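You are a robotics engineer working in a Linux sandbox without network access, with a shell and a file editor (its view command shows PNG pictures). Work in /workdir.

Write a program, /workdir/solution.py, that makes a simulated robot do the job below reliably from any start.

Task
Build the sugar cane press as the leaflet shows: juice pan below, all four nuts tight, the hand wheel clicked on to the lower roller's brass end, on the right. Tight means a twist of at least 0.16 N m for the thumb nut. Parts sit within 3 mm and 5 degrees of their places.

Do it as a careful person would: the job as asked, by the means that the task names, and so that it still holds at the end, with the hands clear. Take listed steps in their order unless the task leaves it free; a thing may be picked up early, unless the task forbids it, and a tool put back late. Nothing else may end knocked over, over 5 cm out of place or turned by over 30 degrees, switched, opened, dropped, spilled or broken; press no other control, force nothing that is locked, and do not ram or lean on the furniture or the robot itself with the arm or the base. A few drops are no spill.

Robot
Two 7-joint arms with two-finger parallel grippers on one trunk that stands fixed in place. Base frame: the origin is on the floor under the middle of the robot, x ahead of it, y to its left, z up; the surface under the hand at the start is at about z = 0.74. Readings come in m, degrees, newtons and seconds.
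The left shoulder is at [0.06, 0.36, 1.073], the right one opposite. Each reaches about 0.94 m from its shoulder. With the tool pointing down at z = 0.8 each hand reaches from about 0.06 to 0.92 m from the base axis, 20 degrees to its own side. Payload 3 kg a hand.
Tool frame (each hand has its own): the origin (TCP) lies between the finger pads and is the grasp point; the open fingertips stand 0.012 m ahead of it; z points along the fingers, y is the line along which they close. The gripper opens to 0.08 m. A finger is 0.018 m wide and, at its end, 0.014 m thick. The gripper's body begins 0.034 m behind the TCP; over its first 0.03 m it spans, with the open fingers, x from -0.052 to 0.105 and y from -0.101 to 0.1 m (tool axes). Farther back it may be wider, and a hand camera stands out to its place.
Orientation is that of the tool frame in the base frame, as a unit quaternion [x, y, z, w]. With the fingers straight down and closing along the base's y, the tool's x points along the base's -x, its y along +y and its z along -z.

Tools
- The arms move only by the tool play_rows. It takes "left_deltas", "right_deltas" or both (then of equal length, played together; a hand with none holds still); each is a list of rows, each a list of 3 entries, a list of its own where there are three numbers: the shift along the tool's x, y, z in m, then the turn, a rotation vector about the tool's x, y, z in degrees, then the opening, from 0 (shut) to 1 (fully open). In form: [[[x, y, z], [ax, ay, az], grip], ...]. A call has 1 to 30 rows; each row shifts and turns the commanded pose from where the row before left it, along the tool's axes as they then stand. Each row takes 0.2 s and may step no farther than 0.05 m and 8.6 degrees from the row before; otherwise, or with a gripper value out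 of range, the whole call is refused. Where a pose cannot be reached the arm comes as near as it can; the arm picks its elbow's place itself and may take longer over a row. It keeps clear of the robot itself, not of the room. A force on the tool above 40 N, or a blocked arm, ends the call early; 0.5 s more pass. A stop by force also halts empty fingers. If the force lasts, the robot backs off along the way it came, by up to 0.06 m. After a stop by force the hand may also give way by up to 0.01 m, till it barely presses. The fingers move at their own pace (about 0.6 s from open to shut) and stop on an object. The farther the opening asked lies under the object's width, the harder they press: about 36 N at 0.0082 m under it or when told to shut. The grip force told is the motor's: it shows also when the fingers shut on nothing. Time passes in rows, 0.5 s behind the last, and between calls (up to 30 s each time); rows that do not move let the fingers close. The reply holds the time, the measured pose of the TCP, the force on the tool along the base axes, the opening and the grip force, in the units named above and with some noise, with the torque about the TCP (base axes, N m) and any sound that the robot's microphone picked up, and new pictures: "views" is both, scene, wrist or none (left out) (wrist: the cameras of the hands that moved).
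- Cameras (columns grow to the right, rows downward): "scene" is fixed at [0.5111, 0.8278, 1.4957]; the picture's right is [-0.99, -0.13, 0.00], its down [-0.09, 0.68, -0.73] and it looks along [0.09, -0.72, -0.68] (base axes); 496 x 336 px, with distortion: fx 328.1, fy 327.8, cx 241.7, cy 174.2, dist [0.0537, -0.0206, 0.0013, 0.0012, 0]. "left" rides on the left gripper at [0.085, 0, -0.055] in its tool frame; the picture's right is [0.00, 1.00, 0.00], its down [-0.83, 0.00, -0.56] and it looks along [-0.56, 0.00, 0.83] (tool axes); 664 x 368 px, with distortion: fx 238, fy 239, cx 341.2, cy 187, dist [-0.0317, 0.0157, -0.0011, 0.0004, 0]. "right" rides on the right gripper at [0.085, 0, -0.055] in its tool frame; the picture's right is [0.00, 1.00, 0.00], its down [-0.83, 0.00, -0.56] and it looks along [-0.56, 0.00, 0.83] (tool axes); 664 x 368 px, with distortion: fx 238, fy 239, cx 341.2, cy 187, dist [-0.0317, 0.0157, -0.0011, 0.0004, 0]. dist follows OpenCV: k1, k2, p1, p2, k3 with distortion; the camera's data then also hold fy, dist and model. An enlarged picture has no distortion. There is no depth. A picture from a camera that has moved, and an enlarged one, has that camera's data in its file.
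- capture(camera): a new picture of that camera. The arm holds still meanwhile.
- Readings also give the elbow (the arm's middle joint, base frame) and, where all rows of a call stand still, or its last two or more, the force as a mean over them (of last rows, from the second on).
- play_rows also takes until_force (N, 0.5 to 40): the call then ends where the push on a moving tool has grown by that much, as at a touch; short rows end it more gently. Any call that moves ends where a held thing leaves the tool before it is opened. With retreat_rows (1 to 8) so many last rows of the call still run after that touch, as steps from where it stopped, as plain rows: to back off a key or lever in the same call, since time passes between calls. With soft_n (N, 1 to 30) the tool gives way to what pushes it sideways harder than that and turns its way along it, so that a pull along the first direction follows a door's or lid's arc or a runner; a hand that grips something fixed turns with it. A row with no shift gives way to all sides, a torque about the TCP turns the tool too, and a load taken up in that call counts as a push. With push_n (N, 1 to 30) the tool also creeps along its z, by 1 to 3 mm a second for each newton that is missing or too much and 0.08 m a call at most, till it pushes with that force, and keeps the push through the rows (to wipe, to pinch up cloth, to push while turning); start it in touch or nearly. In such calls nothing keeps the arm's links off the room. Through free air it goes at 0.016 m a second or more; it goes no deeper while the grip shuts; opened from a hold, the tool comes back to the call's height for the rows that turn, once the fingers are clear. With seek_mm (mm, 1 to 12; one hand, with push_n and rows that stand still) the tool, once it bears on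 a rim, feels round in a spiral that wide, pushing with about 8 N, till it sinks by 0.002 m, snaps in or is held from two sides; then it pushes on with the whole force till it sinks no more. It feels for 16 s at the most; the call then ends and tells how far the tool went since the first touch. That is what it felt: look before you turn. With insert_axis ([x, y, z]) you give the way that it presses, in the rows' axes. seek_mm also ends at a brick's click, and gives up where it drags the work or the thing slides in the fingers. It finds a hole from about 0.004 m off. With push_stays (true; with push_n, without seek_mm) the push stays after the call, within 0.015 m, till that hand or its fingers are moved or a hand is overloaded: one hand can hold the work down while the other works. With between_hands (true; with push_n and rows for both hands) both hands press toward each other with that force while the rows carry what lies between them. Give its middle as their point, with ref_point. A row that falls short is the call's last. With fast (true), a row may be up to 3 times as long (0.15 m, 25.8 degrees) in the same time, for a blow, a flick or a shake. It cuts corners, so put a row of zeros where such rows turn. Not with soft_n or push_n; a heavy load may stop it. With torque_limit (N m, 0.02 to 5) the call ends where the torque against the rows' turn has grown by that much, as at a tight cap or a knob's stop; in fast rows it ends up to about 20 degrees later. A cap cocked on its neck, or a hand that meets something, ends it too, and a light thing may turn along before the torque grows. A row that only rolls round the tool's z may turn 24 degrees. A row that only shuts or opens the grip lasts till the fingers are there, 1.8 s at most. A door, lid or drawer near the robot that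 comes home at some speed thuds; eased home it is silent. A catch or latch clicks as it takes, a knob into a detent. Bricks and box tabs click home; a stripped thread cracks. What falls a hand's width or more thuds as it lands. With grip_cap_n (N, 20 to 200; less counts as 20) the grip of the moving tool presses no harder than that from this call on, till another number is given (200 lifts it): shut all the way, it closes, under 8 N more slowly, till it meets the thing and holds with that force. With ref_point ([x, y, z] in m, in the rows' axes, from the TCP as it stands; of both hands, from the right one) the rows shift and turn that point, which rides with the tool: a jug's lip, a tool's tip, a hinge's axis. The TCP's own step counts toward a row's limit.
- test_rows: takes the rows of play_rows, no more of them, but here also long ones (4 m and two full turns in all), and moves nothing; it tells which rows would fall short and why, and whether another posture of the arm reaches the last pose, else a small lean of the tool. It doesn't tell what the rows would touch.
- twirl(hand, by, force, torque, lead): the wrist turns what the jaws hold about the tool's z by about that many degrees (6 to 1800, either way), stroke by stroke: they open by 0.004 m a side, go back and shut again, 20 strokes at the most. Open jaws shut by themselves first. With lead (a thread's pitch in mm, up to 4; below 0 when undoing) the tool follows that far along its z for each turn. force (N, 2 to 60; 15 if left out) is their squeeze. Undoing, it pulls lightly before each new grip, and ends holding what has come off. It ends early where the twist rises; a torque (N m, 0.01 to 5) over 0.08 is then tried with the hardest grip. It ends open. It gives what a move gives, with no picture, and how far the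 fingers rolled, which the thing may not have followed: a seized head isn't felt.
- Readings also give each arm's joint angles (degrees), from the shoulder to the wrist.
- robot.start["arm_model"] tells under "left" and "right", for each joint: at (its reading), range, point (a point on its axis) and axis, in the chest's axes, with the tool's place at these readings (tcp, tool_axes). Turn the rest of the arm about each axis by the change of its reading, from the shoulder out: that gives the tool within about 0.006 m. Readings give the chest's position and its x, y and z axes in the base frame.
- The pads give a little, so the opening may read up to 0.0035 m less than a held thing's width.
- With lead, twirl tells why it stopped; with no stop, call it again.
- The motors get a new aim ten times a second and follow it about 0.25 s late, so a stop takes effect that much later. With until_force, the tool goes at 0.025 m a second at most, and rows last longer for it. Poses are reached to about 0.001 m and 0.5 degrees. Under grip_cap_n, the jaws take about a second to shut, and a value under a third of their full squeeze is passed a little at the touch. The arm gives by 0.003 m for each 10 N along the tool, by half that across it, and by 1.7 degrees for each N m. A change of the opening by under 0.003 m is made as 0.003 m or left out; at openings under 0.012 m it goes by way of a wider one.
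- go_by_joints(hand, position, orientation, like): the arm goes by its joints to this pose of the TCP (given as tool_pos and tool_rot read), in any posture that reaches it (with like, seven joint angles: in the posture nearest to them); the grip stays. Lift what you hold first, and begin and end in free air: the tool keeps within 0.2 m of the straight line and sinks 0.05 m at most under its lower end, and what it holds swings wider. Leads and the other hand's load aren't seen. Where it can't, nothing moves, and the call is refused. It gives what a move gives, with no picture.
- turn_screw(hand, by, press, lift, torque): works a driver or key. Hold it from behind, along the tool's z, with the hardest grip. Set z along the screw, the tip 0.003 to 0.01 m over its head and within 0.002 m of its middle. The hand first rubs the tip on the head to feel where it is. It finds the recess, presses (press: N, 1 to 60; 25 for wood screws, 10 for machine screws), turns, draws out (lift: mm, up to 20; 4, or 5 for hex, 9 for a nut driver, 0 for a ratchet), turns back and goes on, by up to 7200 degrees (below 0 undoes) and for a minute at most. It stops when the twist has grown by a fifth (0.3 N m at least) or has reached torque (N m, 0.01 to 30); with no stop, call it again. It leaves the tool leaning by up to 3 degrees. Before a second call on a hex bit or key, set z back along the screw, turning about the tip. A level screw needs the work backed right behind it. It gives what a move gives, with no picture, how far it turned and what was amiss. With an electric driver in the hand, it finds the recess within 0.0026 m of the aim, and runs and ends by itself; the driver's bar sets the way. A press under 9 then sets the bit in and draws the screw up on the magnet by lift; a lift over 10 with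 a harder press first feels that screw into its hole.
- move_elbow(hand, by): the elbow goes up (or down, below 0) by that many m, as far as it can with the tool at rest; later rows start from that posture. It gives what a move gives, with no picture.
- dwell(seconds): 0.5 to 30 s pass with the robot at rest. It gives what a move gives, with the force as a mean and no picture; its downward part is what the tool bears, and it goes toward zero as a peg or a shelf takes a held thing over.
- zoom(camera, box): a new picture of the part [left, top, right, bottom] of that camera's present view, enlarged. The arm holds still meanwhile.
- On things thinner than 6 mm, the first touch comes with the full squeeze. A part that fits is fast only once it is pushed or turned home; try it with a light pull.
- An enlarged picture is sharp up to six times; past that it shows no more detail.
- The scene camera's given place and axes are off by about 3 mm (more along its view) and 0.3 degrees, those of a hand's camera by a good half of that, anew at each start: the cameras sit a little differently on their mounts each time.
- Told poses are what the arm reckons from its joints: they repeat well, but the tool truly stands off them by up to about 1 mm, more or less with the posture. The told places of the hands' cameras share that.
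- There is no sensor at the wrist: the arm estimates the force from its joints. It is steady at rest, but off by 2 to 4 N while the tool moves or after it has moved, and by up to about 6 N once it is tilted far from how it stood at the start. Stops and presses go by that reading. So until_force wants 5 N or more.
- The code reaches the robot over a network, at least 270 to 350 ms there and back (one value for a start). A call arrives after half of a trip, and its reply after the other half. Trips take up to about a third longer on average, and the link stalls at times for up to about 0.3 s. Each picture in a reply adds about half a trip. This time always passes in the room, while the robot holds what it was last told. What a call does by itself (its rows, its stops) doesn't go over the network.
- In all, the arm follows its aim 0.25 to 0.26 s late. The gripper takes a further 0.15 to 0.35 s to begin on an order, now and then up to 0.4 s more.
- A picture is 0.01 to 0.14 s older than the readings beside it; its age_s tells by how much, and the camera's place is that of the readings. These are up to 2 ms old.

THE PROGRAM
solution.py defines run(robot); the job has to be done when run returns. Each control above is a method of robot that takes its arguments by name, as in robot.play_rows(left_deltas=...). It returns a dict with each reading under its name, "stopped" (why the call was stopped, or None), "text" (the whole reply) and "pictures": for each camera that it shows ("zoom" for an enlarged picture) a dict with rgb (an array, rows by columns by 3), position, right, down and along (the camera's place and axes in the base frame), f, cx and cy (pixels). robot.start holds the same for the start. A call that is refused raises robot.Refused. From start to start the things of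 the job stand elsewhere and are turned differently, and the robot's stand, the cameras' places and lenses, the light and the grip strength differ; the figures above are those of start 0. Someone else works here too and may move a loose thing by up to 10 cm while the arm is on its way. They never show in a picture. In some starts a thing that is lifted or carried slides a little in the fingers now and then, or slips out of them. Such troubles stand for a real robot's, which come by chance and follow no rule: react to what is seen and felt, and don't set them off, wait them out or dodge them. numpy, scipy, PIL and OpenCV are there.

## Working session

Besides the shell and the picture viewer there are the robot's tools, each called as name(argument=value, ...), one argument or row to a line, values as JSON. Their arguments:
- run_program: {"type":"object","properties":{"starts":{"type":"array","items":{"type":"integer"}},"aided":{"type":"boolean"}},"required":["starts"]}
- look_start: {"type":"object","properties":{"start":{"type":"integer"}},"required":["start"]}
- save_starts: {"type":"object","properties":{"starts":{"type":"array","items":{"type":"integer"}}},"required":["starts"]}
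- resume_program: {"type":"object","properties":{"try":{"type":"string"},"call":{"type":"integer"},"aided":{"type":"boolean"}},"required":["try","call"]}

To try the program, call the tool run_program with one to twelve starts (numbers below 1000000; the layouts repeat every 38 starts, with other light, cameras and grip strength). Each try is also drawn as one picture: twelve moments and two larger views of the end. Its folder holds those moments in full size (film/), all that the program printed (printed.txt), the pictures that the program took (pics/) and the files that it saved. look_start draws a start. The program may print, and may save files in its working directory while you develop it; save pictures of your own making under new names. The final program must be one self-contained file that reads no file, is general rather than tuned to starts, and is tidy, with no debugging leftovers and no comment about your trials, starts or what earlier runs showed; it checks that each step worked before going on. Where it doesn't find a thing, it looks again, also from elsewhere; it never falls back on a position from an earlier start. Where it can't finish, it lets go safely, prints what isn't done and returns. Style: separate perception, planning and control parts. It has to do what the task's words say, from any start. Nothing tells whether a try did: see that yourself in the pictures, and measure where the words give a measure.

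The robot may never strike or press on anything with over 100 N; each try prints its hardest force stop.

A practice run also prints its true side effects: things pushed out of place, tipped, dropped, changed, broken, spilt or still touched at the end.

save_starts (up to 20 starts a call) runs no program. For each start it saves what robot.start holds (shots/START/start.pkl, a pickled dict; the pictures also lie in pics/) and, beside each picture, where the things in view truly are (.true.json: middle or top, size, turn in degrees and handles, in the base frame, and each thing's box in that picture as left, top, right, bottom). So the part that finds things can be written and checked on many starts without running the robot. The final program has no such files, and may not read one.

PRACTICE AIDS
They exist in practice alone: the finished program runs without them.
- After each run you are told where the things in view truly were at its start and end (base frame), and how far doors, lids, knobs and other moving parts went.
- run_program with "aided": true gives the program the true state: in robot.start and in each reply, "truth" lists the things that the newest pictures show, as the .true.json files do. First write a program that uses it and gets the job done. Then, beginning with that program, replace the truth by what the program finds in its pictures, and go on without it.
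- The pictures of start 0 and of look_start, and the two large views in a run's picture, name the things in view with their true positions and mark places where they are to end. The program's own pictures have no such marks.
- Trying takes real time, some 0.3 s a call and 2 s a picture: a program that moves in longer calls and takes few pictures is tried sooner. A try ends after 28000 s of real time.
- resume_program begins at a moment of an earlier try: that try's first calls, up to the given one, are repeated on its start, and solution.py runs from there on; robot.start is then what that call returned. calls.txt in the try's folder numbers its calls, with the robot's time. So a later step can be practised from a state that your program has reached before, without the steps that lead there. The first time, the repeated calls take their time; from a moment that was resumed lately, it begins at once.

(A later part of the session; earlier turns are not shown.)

```bash
cd /workdir; sed -n 1,400p src/d_planning.py
```

```text
# ============================================================================
# Planning
# ============================================================================

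TRAVEL_MARGIN = 0.010   # room kept round the hand on its way
WORK_MARGIN = 0.003     # room kept round it where it takes or seats a part
WRIST_BEND = 14         # a straighter wrist than this swings about
GOOD_ENOUGH = 1.5       # the cost of a transfer that leaves nothing to wish for
HOVER = 0.075           # height from which a part is looked at and taken


def pointing(heading, tilt=0.0):
    """The tool pointing down. At heading 180 its camera is on the far side, and a tilt leans it back."""
    return turn(Z, heading) @ turn(Y, tilt + 180)


def lean_and_heading(pose):
    """Splits an orientation into a lean from straight down (a rotation vector) and a heading."""
    axis = np.cross(-Z, pose[:3, 2])
    lean = axis / (np.linalg.norm(axis) + 1e-12) * angle_between(-Z, pose[:3, 2])
    return lean, bearing_of(-(turn(lean, -1) @ pose)[:3, 0])


def glide(start, end, stride=0.04, sweep=8.0):
    """Poses along the straight line from start to end, two to a stride; start is left out."""
    (first_lean, first_heading), (last_lean, last_heading) = lean_and_heading(start), lean_and_heading(end)
    spin = wrap(last_heading - first_heading)
    count = 2 * int(1 + max(distance(start, end) / stride, np.hypot(spin, np.linalg.norm(last_lean - first_lean)) / sweep))
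    return [placed(turn(first_lean + (last_lean - first_lean) * part) @ pointing(first_heading + spin * part),
                   start[:3, 3] + (end[:3, 3] - start[:3, 3]) * part) for part in np.arange(1, count + 1) / count]


# ---- The arms ------------------------------------------------------------------

@dataclass
class Posture:
    joints: np.ndarray
    tool: np.ndarray
    points: np.ndarray   # a point on each joint's axis
    axes: np.ndarray


class Arm:
    """The joint model of one arm, kept clear of its limits and of a straight elbow."""

    def __init__(self, model, chest):
        self.home = np.array(model["at"])
        self.low, self.high = (np.array(model["range"]) + (8, -8)).T
        self.low[3] = 42
        self.points = carry(chest, model["point"])
        self.axes = np.array(model["axis"]) @ chest[:3, :3].T
        self.tool = shift(*model["tcp"])
        self.tool[:3, :3] = Rotation.from_matrix(np.array(model["tool_axes"]).T).as_matrix()
        self.tool = chest @ self.tool
        self.shoulder = self.points[0]

    def posture(self, joints):
        rotation, offset, points, axes = np.eye(3), np.zeros(3), [], []
        for point, axis, angle in zip(self.points, self.axes, np.radians(joints - self.home)):
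            points.append(rotation @ point + offset)
            axes.append(rotation @ axis)
            rotation = rotation @ cv2.Rodrigues(axis * angle)[0]
            offset = points[-1] - rotation @ point
        tool = shift(*offset)
        tool[:3, :3] = rotation
        return Posture(joints, tool @ self.tool, np.array(points), np.array(axes))

    def reach(self, pose, joints, rounds=8):
        """The posture near these joints that puts the tool at the pose, or None."""
        for _ in range(rounds):
            posture = self.posture(joints)
            miss = np.concatenate([pose[:3, 3] - posture.tool[:3, 3],
                                   0.3 * cv2.Rodrigues(pose[:3, :3] @ posture.tool[:3, :3].T)[0][:, 0]])
            if np.linalg.norm(miss) < 0.0006:
                return posture if np.all((joints > self.low) & (joints < self.high)) else None
            effect = np.vstack([np.cross(posture.axes, posture.tool[:3, 3] - posture.points).T, 0.3 * posture.axes.T])
            step = np.degrees(effect.T @ np.linalg.solve(effect @ effect.T + 2e-5 * np.eye(6), miss))
            joints = joints + step * min(1.0, 15 / np.abs(step).max())
            joints[3] = max(joints[3], self.low[3] - 5)
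        return None

    def may_reach(self, pose):
        """A quick test of whether the wrist would lie within the arm's length."""
        return np.linalg.norm(carry(pose, (0, 0, -FLANGE)) - self.shoulder) < 0.81

    def reach_afresh(self, pose):
        """The same from an easy posture turned toward the pose; for a leaning tool, also with the forearm rolled."""
        found, toward = [], bearing_of(pose[:3, 3] - self.shoulder)
        for swivel, roll, bend in ((0, 0, 65), (20, -100, 40), (-20, 100, 40)):
            joints = np.array([(toward - swivel) * self.axes[0, 2], 20, swivel * self.axes[0, 2], 105, roll * self.axes[0, 2], bend, -45])
            easy = self.posture(joints)
            across = (inverse(easy.tool) @ pose)[:2, :2]
            spin = np.degrees(np.arctan2(across[1, 0] - across[0, 1], across[0, 0] + across[1, 1]))
            joints[6] = np.clip(joints[6] + spin * np.sign(easy.axes[6] @ easy.tool[:3, 2]), self.low[6], self.high[6])
            found += filter(None, [self.reach(pose, joints, rounds=25)])
            if angle_between(-Z, pose[:3, 2]) < 28 or (found and found[-1].joints[5] > 20):
                break
        return min(found, key=self.strain, default=None)

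    def strain(self, posture):
        """Grows as the posture nears a joint's limit or the wrist lies straight."""
        slack = np.minimum(posture.joints - self.low, self.high - posture.joints)
        return float(np.sum(np.clip(1 - slack / 25, 0, 1)) + np.clip(1 - posture.joints[5] / 25, 0, 1.5))


# ---- What is in the way --------------------------------------------------------

def box_gap(balls, limits):
    """The least distance from the balls to any of the boxes."""
    limits = np.asarray(limits)
    outside = np.maximum(np.maximum(limits[..., 0] - balls[:, None, :3], balls[:, None, :3] - limits[..., 1]), 0)
    return (np.sqrt((outside ** 2).sum(axis=2)).min(axis=1) - balls[:, 3]).min(initial=1.0)


def rod_gap(balls, start, end, radius):
    line, offsets = np.subtract(end, start), balls[:, :3] - start
    along = np.clip(offsets @ line / (line @ line), 0, 1)
    return (np.linalg.norm(offsets - along[:, None] * line, axis=1) - balls[:, 3]).min(initial=1.0) - radius


@functools.lru_cache(maxsize=64)
def hand_shape(opening):
    """The boxes round the hand, and the corners of those round its body and round its fingers."""
    fingers = finger_boxes(opening)
    body, tips = (np.vstack([box(*limits) for limits in boxes]) for boxes in (HAND_BOXES, fingers))
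    camera = np.vstack([box(*((at - radius, at + radius) for at in end)) for *ends, radius in HAND_RODS[:1] for end in ends])
    return np.array(HAND_BOXES + fingers), np.vstack([body, camera]), tips


@dataclass
class Load:
    """A part in the fingers."""
    kind: Kind
    pose: np.ndarray   # in tool axes
    width: float       # of what the fingers close on


class Room:
    """Measures the gaps between a hand and the things, the table and the wall."""

    def __init__(self, balls, wall):
        self.balls, self.wall = balls, wall
        self.tree = cKDTree(balls[:, :3])

    def near(self, pose, centre, radius):
        """The balls round a point, in the axes of the pose."""
        return carry_balls(inverse(pose), self.balls[self.tree.query_ball_point(carry(pose, centre), radius)])

    def hand_gap(self, tool, opening):
        """The least gap round the hand; gaps over 0.03 are not told apart."""
        boxes, body, tips = hand_shape(opening)
        balls = self.near(tool, (0, 0, -0.11), 0.20)
        balls = balls[(balls[:, 2] < 0.045) & (np.abs(balls[:, 0] - 0.03) < 0.115) & (np.abs(balls[:, 1]) < 0.135)]
        body, tips = carry(tool, body), carry(tool, tips)
        gap = min(0.03, body[:, 2].min() - TABLE, (tips[:, 2].min() - TABLE) * 2.5, self.wall - body[:, 0].max())
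        return min(gap, box_gap(balls, boxes), *(rod_gap(balls, *limits) for limits in HAND_RODS)) if len(balls) else gap

    def wrist_gap(self, posture):
        elbow, wrist, flange = posture.points[3], posture.points[4], carry(posture.tool, (0, 0, -FLANGE))
        motor = 0.045 * posture.axes[5]
        rods = (wrist, flange, 0.056), (wrist - motor, wrist + motor, 0.056), (wrist, elbow, 0.075)
        balls = self.near(np.eye(4), wrist, 0.3)
        return min(*(rod_gap(balls, *limits) for limits in rods), wrist[2] - 0.08 - TABLE, self.wall - wrist[0] - 0.07)

    def part_gap(self, kind, pose):
        """The gap round the box that encloses a part; the table is left out."""
        centres, radii = kind.balls[:, :3], kind.balls[:, 3:]
        limits = np.column_stack([(centres - radii).min(axis=0), (centres + radii).max(axis=0)])
        return box_gap(self.near(pose, (0, 0, 0), np.abs(limits).max() * 1.5 + 0.03), [limits])

    def lets_see(self, tool, thing):
        """Whether nothing stands between the hand's camera and a part."""
        eye = (tool @ CAMERA)[:3, 3]
        line = (eye - thing.position) / np.linalg.norm(eye - thing.position)
        return rod_gap(self.balls, eye, thing.position + line * (0.6 * thing.kind.length + 0.015), 0.012) > 0

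    def load_gap(self, tool, load):
        pose = tool @ load.pose
        balls = carry_balls(pose, load.kind.balls)
        return min(self.part_gap(load.kind, pose), (balls[:, 2] - balls[:, 3]).min() - TABLE)


def follow(arm, room, joints, poses, opening, margin, load, least_bend):
    """The last posture of a way through the poses, or None where one is blocked or out of reach."""
    for pose in poses[::-1]:
        if room.hand_gap(pose, opening) < margin or (load and room.load_gap(pose, load) < margin):
            return None
    posture = None
    for pose in poses:
        posture = arm.reach(pose, joints)
        if (posture is None or np.abs(posture.joints - joints).max() > 20 or posture.joints[5] < least_bend
                or room.wrist_gap(posture) < margin):
            return None
        joints = posture.joints
    return posture


def routes(arm, room, joints, start, end, opening, load=None):
    """Free ways from start to end, the low and direct ones first, each as (poses, last posture).

    A way may rise first, may bow toward the shoulder and may stand the tool upright in its middle.
    """
    margin = min(TRAVEL_MARGIN, *(0.7 * room.hand_gap(pose, opening) for pose in (start, end)),
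                 *(0.7 * room.load_gap(pose, load) for pose in (start, end) if load))
    goal = arm.reach_afresh(end)
    if goal is None:
        return
    (first_lean, first_heading), (last_lean, last_heading) = lean_and_heading(start), lean_and_heading(end)
    spin = wrap(last_heading - first_heading)
    if abs(joints[6] + spin * np.sign(goal.axes[6, 2]) - goal.joints[6]) > 180:
        spin -= 360 * np.sign(spin)
    least_bend = min(WRIST_BEND, joints[5] - 3, goal.joints[5] - 3)
    rises = [0.0] + list(np.arange(max(start[2, 3], end[2, 3]), TABLE + 0.42, 0.035))
    for height, bow, kept in itertools.product(rises, (0, 0.07, 0.16), (1, 0.5, 0)):
        first, last = (moved(pose, Z * max(height - pose[2, 3], 0)) for pose in (start, end))
        corners = [start, first, last, end]
        for part in (2 / 3, 1 / 3):
            place = first[:3, 3] + (last - first)[:3, 3] * part
            inward = (arm.shoulder - place) * (1, 1, 0)
            lean = turn(first_lean + (last_lean - first_lean) * part, kept)
            corners.insert(2, placed(lean @ pointing(first_heading + spin * part), place + inward / np.linalg.norm(inward) * bow))
        legs = [glide(a, b) for a, b in zip(corners, corners[1:])]
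        rise, sink = (leg + leg[-1:] * 2 if distance(a, b) else [] for leg, a, b in ((legs[0], start, first), (legs[4], last, end)))
        poses = rise + legs[1] + legs[2] + legs[3] + [last] * 2 * bool(sink) + sink[:-2]
        posture = follow(arm, room, joints, poses, opening, margin, load, least_bend)
        if posture is not None:
            yield poses, posture


def ways_home(arm, room, posture, opening, load):
    """Free ways from a posture to the open air before the shoulder, with no spin of the tool."""
    home = placed(pointing(lean_and_heading(posture.tool)[1]), arm.shoulder + (0.42, 0, 0.02))
    return routes(arm, room, posture.joints, posture.tool, home, opening, load)


HEADINGS = (180, 150, -150, 120, -120, 90, -90, 45, -45, 0)


def viewpoints(point, span, tilts=(24, 10, 38, 0), headings=HEADINGS, above=10):
    """Tool poses from which the camera sees a point from that far, so many degrees above the picture's middle."""
    for tilt, heading in itertools.product(tilts, headings):
        tool = pointing(heading, tilt)
        camera = tool @ CAMERA @ turn(X, above)
        yield placed(tool, point - span * camera[:3, 2] - camera[:3, 3])


# ---- Ways to hold a part, and its places in the press --------------------------

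@dataclass
class Grip:
    pose: np.ndarray     # of the tool, in the part's axes
    width: float         # of what the fingers close on
    awkwardness: float
    seats: bool = True   # whether it is good for seating, or only for moving the part about
    hangs: bool = False  # whether the part has to hang straight down from it


@dataclass
class Handling:
    grips: list
    symmetries: list     # turns of the part that change nothing
    seats: list          # its places, in the frame's axes
    entry: np.ndarray    # from a seat to where the part is lined up with it
    lays: list           # poses in which it is set down to be taken again
    halfway: list = ()   # the same for a part that is being turned over
    touches: list = ()   # points over which a fingertip can drag it
    short: float = 0.0   # how far before its seat the hand may let go

    def __post_init__(self):
        self.grips.sort(key=lambda grip: grip.awkwardness)


def both_ways(*sizes):
    return sorted({sign * size for size in sizes for sign in SIDES}, key=abs)


def bearing_handling(kind, level, depth, short):
    """Fingers on the long faces. Where the studs keep the hand out, the bearing slides the last bit down them.

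    No grip lies on the middle of the notch, where a pad can wedge. A toppled bearing is stood on its end first.
    """
    height = np.ptp(kind.corners[:, 2])
    grips = [Grip(shift(along, 0, height / 2 - depth) @ pointing(180, tilt), 0.020,
                  abs(tilt) / 60 + abs(along) * 12 + 0.4 * (tilt < 0), seats=tilt > -15)   # the camera has to see the holes
             for along in both_ways(0.007, 0.020, 0.034) for tilt in both_ways(0, 12, 25, 40, 55)]
    grips += [Grip(turn(X, roll) @ shift(-0.034 * np.sign(tilt), 0, up) @ pointing(180, tilt), width, 1 + abs(tilt - 45) / 60, False)
              for roll, up, width in ((90, 0.0075, height), (-90, 0.0075, height), (180, height / 2 - depth, 0.020))
              for tilt in (45, 30, -28)]
    return Handling(grips, [UPRIGHT, turn(Z, 180)], [shift(0, side * STUD_Y, level + height / 2) for side in SIDES],
                    entry=Z * (STUD_TOP - level + 0.018), lays=kind.rests[:1],
                    halfway=resting(kind.solids, ON_END, turn(Y, -90)),
                    touches=[X * along for along in both_ways(0.019, 0.033)], short=short)


def roller_handling(kind, level, ends):
    grips = [Grip(shift(0, -side * along, height) @ pointing(side * 90, tilt), 2 * ROLLER_RADIUS,
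                  abs(tilt) / 30 + along * 40 + height * 100)
             for along in (0.003, 0.02) for height in (0.002, 0.007, 0.011) for side in SIDES for tilt in both_ways(0, 18)]
    symmetries = [turn(Z, end) @ turn(Y, roll) for end in ends for roll in both_ways(0, 6, 12, 20, 27, 35)]
    return Handling(grips, symmetries, [shift(z=level)], entry=Z * (STUD_TOP - level + 0.034), lays=kind.rests[1:])


def pan_handling():
    """A pinch on an end wall or on a side wall."""
    pinch = PAN_HEIGHT / 2 - 0.008
    grips = [Grip(shift(0.001 - PAN_X, along, pinch) @ pointing(side * 90, tilt), 0.002, abs(tilt) / 60 + abs(along) * 10)
             for side in SIDES for along in both_ways(0, 0.024) for tilt in both_ways(0, 15, 30)]
    grips += [Grip(shift(along, side * (PAN_Y - 0.001), pinch) @ pointing(180, tilt), 0.002, 0.5 + abs(tilt) / 60)
              for side in SIDES for along in both_ways(0, 0.058) for tilt in both_ways(0, 20, 40)]
    return Handling(grips, [UPRIGHT, turn(Z, 180)], [shift(z=PLATE_TOP + PAN_HEIGHT / 2)], entry=Z * 0.19, lays=PAN.rests)


def nut_handling():
    """Fingers on the head. A nut that lies on its head is turned in two steps, each let go a little before its end."""
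    width = 2 * NUT_RADIUS
    grips = [Grip(shift(z=0.006 + min(abs(tilt), 10) * 0.0004) @ pointing(0, tilt), width, abs(tilt) / 3, seats=abs(tilt) <= 10)
             for tilt in both_ways(0, 5, 10, 22)]
    grips += [Grip(face @ shift(0.0045 * np.sign(tilt), 0, 0.009) @ pointing(0, tilt), width, 8, False)
              for face, tilts in ((UPRIGHT, (46, -44, 63)), (UPSIDE_DOWN, (46, -27))) for tilt in tilts]
    seats = [shift(end * STUD_X, side * STUD_Y, CLAMP_TOP + NUT_HEIGHT / 2) for end in SIDES[::-1] for side in SIDES]
    return Handling(grips, [turn(Z, angle) for angle in range(0, 360, 15)], seats, entry=Z * (STUD_TOP - CLAMP_TOP + 0.022),
                    lays=resting(NUT.solids, *(turn(Y, lean) for lean in both_ways(0, 9, 17))),
                    halfway=resting(NUT.solids, *(turn(Y, side * lean) for side in SIDES for lean in (98, 107))),
                    touches=[0 * X])


def wheel_handling():
    """The wheel is heavy, so the fingers hold its hub, their leading corners between the spokes.

    It can also hang from the top of its rim, to be turned round in its holder.
    """
    grips = [Grip(face @ shift(y=-0.0025) @ pointing(side * 90, -side * tilt) @ shift(side * 0.009, 0, -0.012), 2 * HUB_RADIUS,
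                  abs(tilt - 42) / 40 + 0.5 * (side > 0), seats=face is UPRIGHT)
             for face in (UPRIGHT, turn(Z, 180)) for side in SIDES for tilt in (30, 40, 52, 64)]
    grips += [Grip(shift(z=RIM + 0.002) @ pointing(heading, tilt), 2 * RIM_TUBE, 1 + abs(tilt) / 30, False, True)
              for heading in (0, 180) for tilt in both_ways(0, 20)]
    return Handling(grips, [turn(Y, angle) for angle in range(0, 360, 60)], [shift(0, -SHOULDER - HUB_FACE, LOWER_AXIS)],
                    entry=Z * 0.02 - Y * 0.034, lays=WHEEL.rests[1:2])


HANDLING = {
    PAN: pan_handling(),
    BOTTOM: bearing_handling(BOTTOM, PEDESTAL_TOP, 0.0045, 0.064),
    DRIVE_ROLLER: roller_handling(DRIVE_ROLLER, LOWER_AXIS, (0,)),
    SPACER: bearing_handling(SPACER, LOWER_AXIS, 0.006, 0.020),
    PLAIN_ROLLER: roller_handling(PLAIN_ROLLER, UPPER_AXIS, (0, 180)),
    CLAMP: bearing_handling(CLAMP, UPPER_AXIS, 0.004, 0.012),
    NUT: nut_handling(),
    WHEEL: wheel_handling(),
}
JAW_ROOM, RELEASE_ROOM = 0.012, 0.006


def settled(kind, pose):
    """The rest into which a part falls from a pose that is near to one."""
    up = pose[2, :3]
    downs = [(rest, symmetry) for rest in kind.rests for symmetry in HANDLING[kind].symmetries]
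    rest, symmetry = max(downs, key=lambda pair: (pair[0] @ pair[1])[2, :3] @ up - abs(TABLE + pair[0][2, 3] - pose[2, 3]))
    heading = pose @ inverse(rest @ symmetry)
    return shift(*pose[:2, 3], TABLE) @ turn(Z, bearing_of(heading[:3, 0])) @ rest


def way_up(kind, tool):
    """From a grip on a part to where the hand waits over it; over the wheel, it has to back out from under the rim."""
    back = tool[:3, 2] * (-1, -1, 0)
    return Z * 0.066 + 0.05 * back / (np.linalg.norm(back) + 1e-9) if kind is WHEEL else Z * HOVER


# ---- Choosing what to do --------------------------------------------------------

class Scene:
    """What is known of the table."""

    def __init__(self):
        self.frame = None
        self.leaflet = None
        self.things = []
        self.stands = {}                   # poses of the wheel in its holder and of the rollers in their rest
        self.holder_turned = False
        self.strangers = np.zeros((0, 4))  # balls round things that have no part in the job
        self.ground = np.zeros((0, 3))     # middles of patches of the table top

    def loose(self, kind=None):
        return [thing for thing in self.things if not thing.seated and kind in (None, thing.kind)]

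    def outlines(self, *without):
        """A group of balls for each known thing."""
        fixed = [carry_balls(pose, kind.balls) for kind, pose in ((FRAME, self.frame), (LEAFLET, self.leaflet)) if pose is not None]
        stands = [carry_balls(pose, STANDS[kind]) for kind, pose in self.stands.items()]
        return fixed + stands + [thing.balls() for thing in self.things if thing not in without]

    def room(self, *without):
        wall = np.inf if self.leaflet is None else self.leaflet[0, 3] + 0.19
        return Room(np.vstack([self.strangers] + self.outlines(*without)), wall)

    def is_on_table(self, point):
        x, y, _ = carry(inverse(self.frame), point)
        return -0.42 < x < 0.28 and abs(y) < 0.8 and (abs(x) > 0.088 or abs(y) > 0.085)
```

```bash
cd /workdir; sed -n 400,720p src/d_planning.py
```

```text
        return -0.42 < x < 0.28 and abs(y) < 0.8 and (abs(x) > 0.088 or abs(y) > 0.085)

    def missing(self):
        return [kind for kind in LOOSE_KINDS if sum(thing.kind is kind for thing in self.things) < kind.count]

    def add(self, finds):
        """Takes in new finds. Of two in one place, or of too many of a kind, the surer ones stay."""
        things = [thing for thing in self.things if thing.seated]
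        for thing in sorted(self.loose() + finds, key=lambda thing: -thing.sureness):
            wanted = sum(other.kind is thing.kind for other in things) < thing.kind.count
            if wanted and not any(distance(thing.pose, other.pose) < 0.45 * (thing.kind.size + other.kind.size)
                                  for other in things if not other.seated):
                things.append(thing)
        self.things = things

    def note_stands(self):
        for thing in self.loose():
            if thing.kind in STANDS and abs(thing.position[2] - TABLE - thing.kind.rests[0][2, 3]) < 0.002:
                self.stands[thing.kind] = shift(*thing.position) @ turn(Z, bearing_of(thing.pose[:3, 1]) - 90)

    def has_ground(self, point):
        return np.linalg.norm((self.ground - point)[:, :2], axis=1).min(initial=1.0) < 2 * GROUND_STEP

    def free_spots(self, radius, spacing, near, *without):
        """Middles of free circles on the table; the roomy ones near a place and within both arms' reach come first."""
        around = cKDTree(self.ground).query_ball_point(self.ground, radius, return_length=True)
        points = self.ground[around > 0.9 * np.pi * (radius / GROUND_STEP) ** 2]
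        clearance = cKDTree(self.room(*without).balls[:, :2]).query(points[:, :2])[0] - radius
        farthest = np.hypot(points[:, 0] - 0.06, np.abs(points[:, 1]) + 0.36)
        merit = (np.minimum(clearance, 0.07) - 0.05 * np.linalg.norm(points - near, axis=1)
                 - 0.2 * np.clip(farthest - 0.74, 0, 0.2))
        merit[(clearance < 0.012) | (np.linalg.norm(points - self.frame[:3, 3], axis=1) < 0.15 + radius)] = -np.inf
        while merit.max(initial=-np.inf) > -np.inf:
            point = points[np.argmax(merit)]
            merit[np.linalg.norm(points - point, axis=1) < spacing] = -np.inf
            yield point


@dataclass
class Stance:
    """A hand on a part, with a measure of how awkward that is."""
    side: str
    cost: float
    part: np.ndarray
    tool: np.ndarray
    short: float       # how far before that pose the hand has to stop
    posture: Posture   # of the arm before it goes in

    @property
    def outer(self):
        return self.posture.tool


@dataclass
class Transfer:
    """A part is taken and brought to its seat or to another place."""
    thing: Thing
    grip: Grip
    take: Stance
    put: Stance
    cost: float
    to_seat: bool = False

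    @property
    def load(self):
        return Load(self.thing.kind, inverse(self.grip.pose), self.grip.width)


@dataclass
class Drag:
    """A part slides over the table under a fingertip, or the wheel is turned with its holder."""
    thing: Thing
    press: Stance
    opening: float
    motion: np.ndarray   # of hand and part, in the base frame


def way_in(room, tool, opening, entry, most_short):
    """How far before its pose the hand must stop on its way in (or None), and the least gap till there."""
    length = np.linalg.norm(entry)
    near = np.arange(0, most_short + 0.001, 0.004)
    gap, short = 1.0, None
    for left in np.concatenate([np.linspace(near[-1], length, 5)[1:], near[::-1]]):
        here = room.hand_gap(moved(tool, entry * left / length), opening)
        if here < WORK_MARGIN:
            break
        gap, short = min(gap, here), left if left <= near[-1] else None
    return short, gap


def all_round(point, lays):
    return [shift(*point) @ turn(Z, heading) @ lay for lay in lays for heading in range(0, 360, 30)]


def by_cost(options):
    return sorted(options, key=lambda option: option.cost)


class Planner:
    """Chooses the hand, the grip and, where a part can't go straight to its seat, a detour."""

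    def __init__(self, arms, scene):
        self.arms, self.scene = arms, scene
        self.failed = []   # stances that went wrong

    # ---- Where a hand can be ----

    def stances(self, room, part, tool, opening, entry, most_short=0.0):
        """The hands that can come in along the entry to a tool pose."""
        lean = angle_between(-Z, tool[:3, 2])
        arms = {side: arm for side, arm in self.arms.items() if lean < 80 and arm.may_reach(tool)}
        short, gap = way_in(room, tool, opening, entry, most_short) if arms else (None, 0.0)
        for side, arm in arms.items() if short is not None else ():
            failures = sum(other.side == side and distance(other.tool, tool) < 0.01 and swing(other.tool, tool) < 10
                           for other in self.failed)
            inner = failures < 2 and arm.reach_afresh(moved(tool, entry * short / np.linalg.norm(entry)))
            outer = inner and arm.reach(moved(tool, entry), inner.joints, rounds=15)
            if outer and min(room.wrist_gap(inner), room.wrist_gap(outer)) > 0.006:
                cost = max(arm.strain(inner), arm.strain(outer)) + lean / 60 + 0.005 / gap + short * 20 + 2 * failures
                yield Stance(side, cost + 2 * abs(tool[2, 1]), part, tool, short, outer)

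    def table_stances(self, room, kind, parts, grip):
        tools = [part @ grip.pose for part in parts]
        slant = 0.6 if kind in (*ROLLERS, WHEEL) else 0.3   # how steeply the jaws may close
        return by_cost(stance for part, tool in zip(parts, tools) if abs(tool[2, 1]) < slant and (part[2, 2] > 0.85 or not grip.hangs)
                       for stance in self.stances(room, part, tool, grip.width + JAW_ROOM, way_up(kind, tool)))

    def takes(self, room, thing, grip):
        parts = [thing.pose @ symmetry for symmetry in HANDLING[thing.kind].symmetries]
        return self.table_stances(room, thing.kind, parts, grip)

    def seat_stances(self, room, kind, seat, grip):
        handling = HANDLING[kind]
        parts = [self.scene.frame @ seat @ symmetry for symmetry in handling.symmetries if grip.seats]
        return by_cost(stance for part in parts for stance in self.stances(
            room, part, part @ grip.pose, grip.width + RELEASE_ROOM, handling.entry, handling.short))

    def holds(self, room, thing):
        """The grips with which a part can be taken, the handy ones first, each with its stances."""
        options = ((grip, self.takes(room, thing, grip)) for grip in HANDLING[thing.kind].grips)
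        return ((grip, takes) for grip, takes in options if takes)

    # ---- Transfers ----

    def can_carry(self, room, transfer):
        """Whether the hand gets to the part, and with it to the other end, directly or by way of the open air."""
        arm, start, end = self.arms[transfer.take.side], transfer.take.posture, transfer.put.posture
        width, load = transfer.grip.width, transfer.load
        return any(ways_home(arm, room, start, width, load)) and (
            any(routes(arm, room, start.joints, start.tool, end.tool, width, load)) or any(ways_home(arm, room, end, width, load)))

    def best_transfer(self, room, thing, holds, puts_for, busy_side=None, to_beat=np.inf):
        """The easiest way to take a part and bring it to one of the stances that its grip allows, or None."""
        best = None
        for grip, takes in holds:
            if 2 * grip.awkwardness + GOOD_ENOUGH > to_beat:
                break
            options = [Transfer(thing, grip, take, put, grip.awkwardness + take.cost + put.cost + 0.3 * (take.side != busy_side)
                                + abs(take.posture.joints[6] - put.posture.joints[6]) / 300)
                       for put in puts_for(grip) for take in takes if take.side == put.side]
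            for option in by_cost(options)[:3]:
                if option.cost < to_beat and self.can_carry(room, option):
                    best, to_beat = option, option.cost
        return best

    def seating(self, things, seat, busy_side=None):
        """A transfer that takes one of the parts straight to the seat, or None."""
        best = None
        for thing in things:
            room = self.scene.room(thing)
            puts_for = functools.partial(self.seat_stances, room, thing.kind, seat)
            best = self.best_transfer(room, thing, self.holds(room, thing), puts_for, busy_side, best.cost if best else np.inf) or best
        return best and replace(best, to_seat=True)

    def places(self, kind, lays, near, *without):
        """Groups of poses in which a part can be set down; for the wheel, its holder comes first."""
        if kind is WHEEL and kind in self.scene.stands:
            yield from ([self.scene.stands[kind] @ turn(Z, end)] for end in (0, 180))
        spots = self.scene.free_spots(np.linalg.norm(kind.balls[:, :3], axis=1).max(), 0.06, near, *without)
        yield from (all_round(point, lays) for point in itertools.islice(spots, 12 if lays else 0))

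    def relays(self, thing, lays, least=0.0):
        """A few transfers that take a part to roomy places, at least that far from where it is."""
        room = self.scene.room(thing)
        holds = list(self.holds(room, thing))
        transfers = (self.best_transfer(room, thing, holds, functools.partial(self.table_stances, room, thing.kind, parts))
                     for parts in self.places(thing.kind, lays, thing.position, thing) if distance(parts[0], thing.pose) >= least)
        return itertools.islice(filter(None, transfers), 4 if holds else 0)

    def handovers(self, thing, seat):
        """Transfers to any place, however tight, where a hand that can seat the part can take it."""
        kind, room, handling = thing.kind, self.scene.room(thing), HANDLING[thing.kind]
        holds = list(self.holds(room, thing))
        seatings = [(grip, {put.side for put in self.seat_stances(room, kind, seat, grip)}) for grip in handling.grips]
        seatings = [(grip, sides) for grip, sides in seatings if sides]
        for point in self.scene.free_spots(kind.size / 2, 0.03, thing.position, thing) if holds and seatings else ():
            parts = [part for part in all_round(point, handling.lays[:1]) if room.part_gap(kind, part) > 0.008 and any(
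                take.side in sides for grip, sides in seatings for take in self.takes(room, Thing(kind, part), grip))]
            yield from filter(None, [self.best_transfer(room, thing, holds, functools.partial(self.table_stances, room, kind, parts))])

    def set_downs(self, side, load, near):
        """Stances in which a hand can get rid of what it holds."""
        handling, room = HANDLING[load.kind], self.scene.room()
        grip = Grip(inverse(load.pose), load.width, 0)
        for lays in (handling.lays, handling.halfway, load.kind.rests[1:]):
            for parts in self.places(load.kind, lays, near):
                yield from [stance for stance in self.table_stances(room, load.kind, parts, grip) if stance.side == side][:2]

    # ---- Drags ----

    def presses(self, room, thing):
        """Ways to put the shut fingers, or one of the open ones, on top of a part: (stance, opening)."""
        top, found = carry(thing.pose, thing.kind.corners)[:, 2].max(), []
        for touch, heading, tilt, finger in itertools.product(
                HANDLING[thing.kind].touches, range(0, 360, 15), (0, 15, -15, 30, -30, 45), (0, -1, 1)):
            tool, opening = pointing(heading, tilt), 0.078 * abs(finger)
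            tip = tool[:3, :3] @ (-0.009 * np.sign(tilt), finger * (opening / 2 + 0.007), 0.012)
            tool = placed(tool, carry(thing.pose, touch) * (1, 1, 0) + Z * top - tip)
            if room.hand_gap(tool, opening) > WORK_MARGIN:
                found += [(stance, opening) for stance in self.stances(room, thing.pose, tool, opening, Z * HOVER)]
        return sorted(found, key=lambda press: press[0].cost + 5 * press[1])

    def drags(self, thing, is_goal):
        """Drags to where the part meets a test, the short ones first. A tall part is dragged only lengthwise."""
        kind, room = thing.kind, self.scene.room(thing)
        presses = self.presses(room, thing)
        margin, height = min(room.part_gap(kind, thing.pose), WORK_MARGIN), 2 * (thing.position[2] - TABLE)
        ways = [(turn(Z, bearing_of(thing.pose[:3, 0]) + angle)[:3, 0], presses) for angle in range(0, 360, 15)
                if height * abs(np.sin(np.radians(angle))) < 0.0225]
        for length in np.arange(0.01, 0.2, 0.01):
            ways = [(way, [(press, opening) for press, opening in presses
                           if room.hand_gap(moved(press.tool, way * length), opening) > WORK_MARGIN])
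                    for way, presses in ways if presses and room.part_gap(kind, moved(thing.pose, way * length)) >= margin]
            for way, presses in ways:
                spare = Thing(kind, moved(thing.pose, way * (length - 0.005)))   # the part may lag behind the finger
                if presses and self.scene.has_ground(spare.position) and is_goal(room, spare):
                    drags = (Drag(thing, press, opening, shift(*way * length)) for press, opening in presses)
                    yield from itertools.islice((drag for drag in drags if self.can_drag(room, drag)), 1)

    def swivels(self, thing):
        """Drags that turn the wheel by the top of its rim, and its holder with it; that is done only once."""
        holder, room = self.scene.stands.get(thing.kind), self.scene.room(thing)
        if thing.kind is WHEEL and holder is not None and distance(holder, thing.pose) < 0.01 and not self.scene.holder_turned:
            motions = [holder @ turn(Z, angle) @ inverse(holder) for angle in both_ways(14, 22)]
            drags = (Drag(thing, take, grip.width + JAW_ROOM, motion) for motion in motions
                     for grip, takes in self.holds(room, thing) if grip.hangs for take in takes)
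            yield from (drag for drag in drags if self.can_drag(room, drag))

    def can_drag(self, room, drag):
        press, arm, end = drag.press, self.arms[drag.press.side], drag.motion @ drag.press.tool
        poses = glide(press.outer, press.tool) + glide(press.tool, end) + glide(end, moved(end, Z * HOVER))
        return (follow(arm, room, press.posture.joints, poses, drag.opening, WORK_MARGIN, None, 5) is not None
                and any(ways_home(arm, room, press.posture, drag.opening, None)))

    def remoteness(self, thing):
        return min(np.linalg.norm(thing.position - arm.shoulder) for arm in self.arms.values())

    # ---- Detours ----

    @staticmethod
    def after(move, test):
        """What a test gives with the part where the move would leave it."""
        thing, pose = move.thing, move.thing.pose
        thing.pose = move.motion @ pose if isinstance(move, Drag) else settled(thing.kind, move.put.part)
        outcome = test()
        thing.pose = pose
        return outcome

    def blockers(self, kind, seat):
        """The loose parts that stand in the way of taking or seating a part of this kind, fewest first."""
        loose, groups = self.scene.loose(), []
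        bare = self.scene.room(*loose)
        rooms = {other: Room(other.balls(), bare.wall) for other in loose}
        for thing, grip in itertools.product(self.scene.loose(kind), HANDLING[kind].grips):
            puts = self.seat_stances(bare, kind, seat, grip)[:4]
            for take, put in itertools.product(self.takes(bare, thing, grip)[:4], puts or [None]):
                tools = [take.tool, moved(take.tool, Z * HOVER / 2)] + ([moved(put.tool, Z * put.short)] if put else [])
                group = [other for other in loose if other is not thing and (
                    min(rooms[other].hand_gap(tool, grip.width + JAW_ROOM) for tool in tools) < WORK_MARGIN
                    or rooms[other].part_gap(kind, self.scene.frame @ seat) < 0.001)]
                direct = put and put.side == take.side
                groups.append((not direct, len(group) + (WHEEL in [other.kind for other in group]), take.cost, group))
        return list(dict.fromkeys(thing for *_, group in sorted(groups, key=lambda entry: entry[:3]) for thing in group))

    def next_move(self, kind, seat, busy_side=None):
        """The transfer to the seat; failing that, the plainest move that makes one possible; or None."""
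        things, handling = self.scene.loose(kind), HANDLING[kind]

        def seats():
            return self.seating(things, seat, busy_side)

        def nears(thing):
            return seats() or any(self.after(move, seats) for move in self.relays(thing, handling.lays))

        def detours(thing):
            drags = itertools.islice(self.drags(thing, lambda room, part: any(self.holds(room, part))), 8)
            ways = [self.swivels(thing), drags, self.relays(thing, handling.halfway)]
            return itertools.chain(*ways if thing.pose[2, 2] > 0.9 else ways[::-1])

        def moves():
            yield seats()
            yield from (move for thing in things for move in self.relays(thing, handling.lays) if self.after(move, seats))
            yield from (move for thing in things for move in detours(thing) if self.after(move, lambda: nears(thing)))
            clearings = [move for other in self.blockers(kind, seat)[:3]
                         for move in itertools.islice(self.relays(other, HANDLING[other.kind].lays, least=0.08), 2)]
            yield from (move for move in clearings if self.after(move, seats))
            yield from (move for thing in things if thing.pose[2, 2] > 0.9
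                        for move in self.handovers(thing, seat) if self.after(move, seats))
            for gain, thing in itertools.product((0.08, 0.05, 0.02), things):
                if self.remoteness(thing) > 0.85:
                    yield from self.drags(thing, lambda room, part: self.remoteness(part) < self.remoteness(thing) - gain)
            yield from clearings

        return next(filter(None, moves()), None)
```

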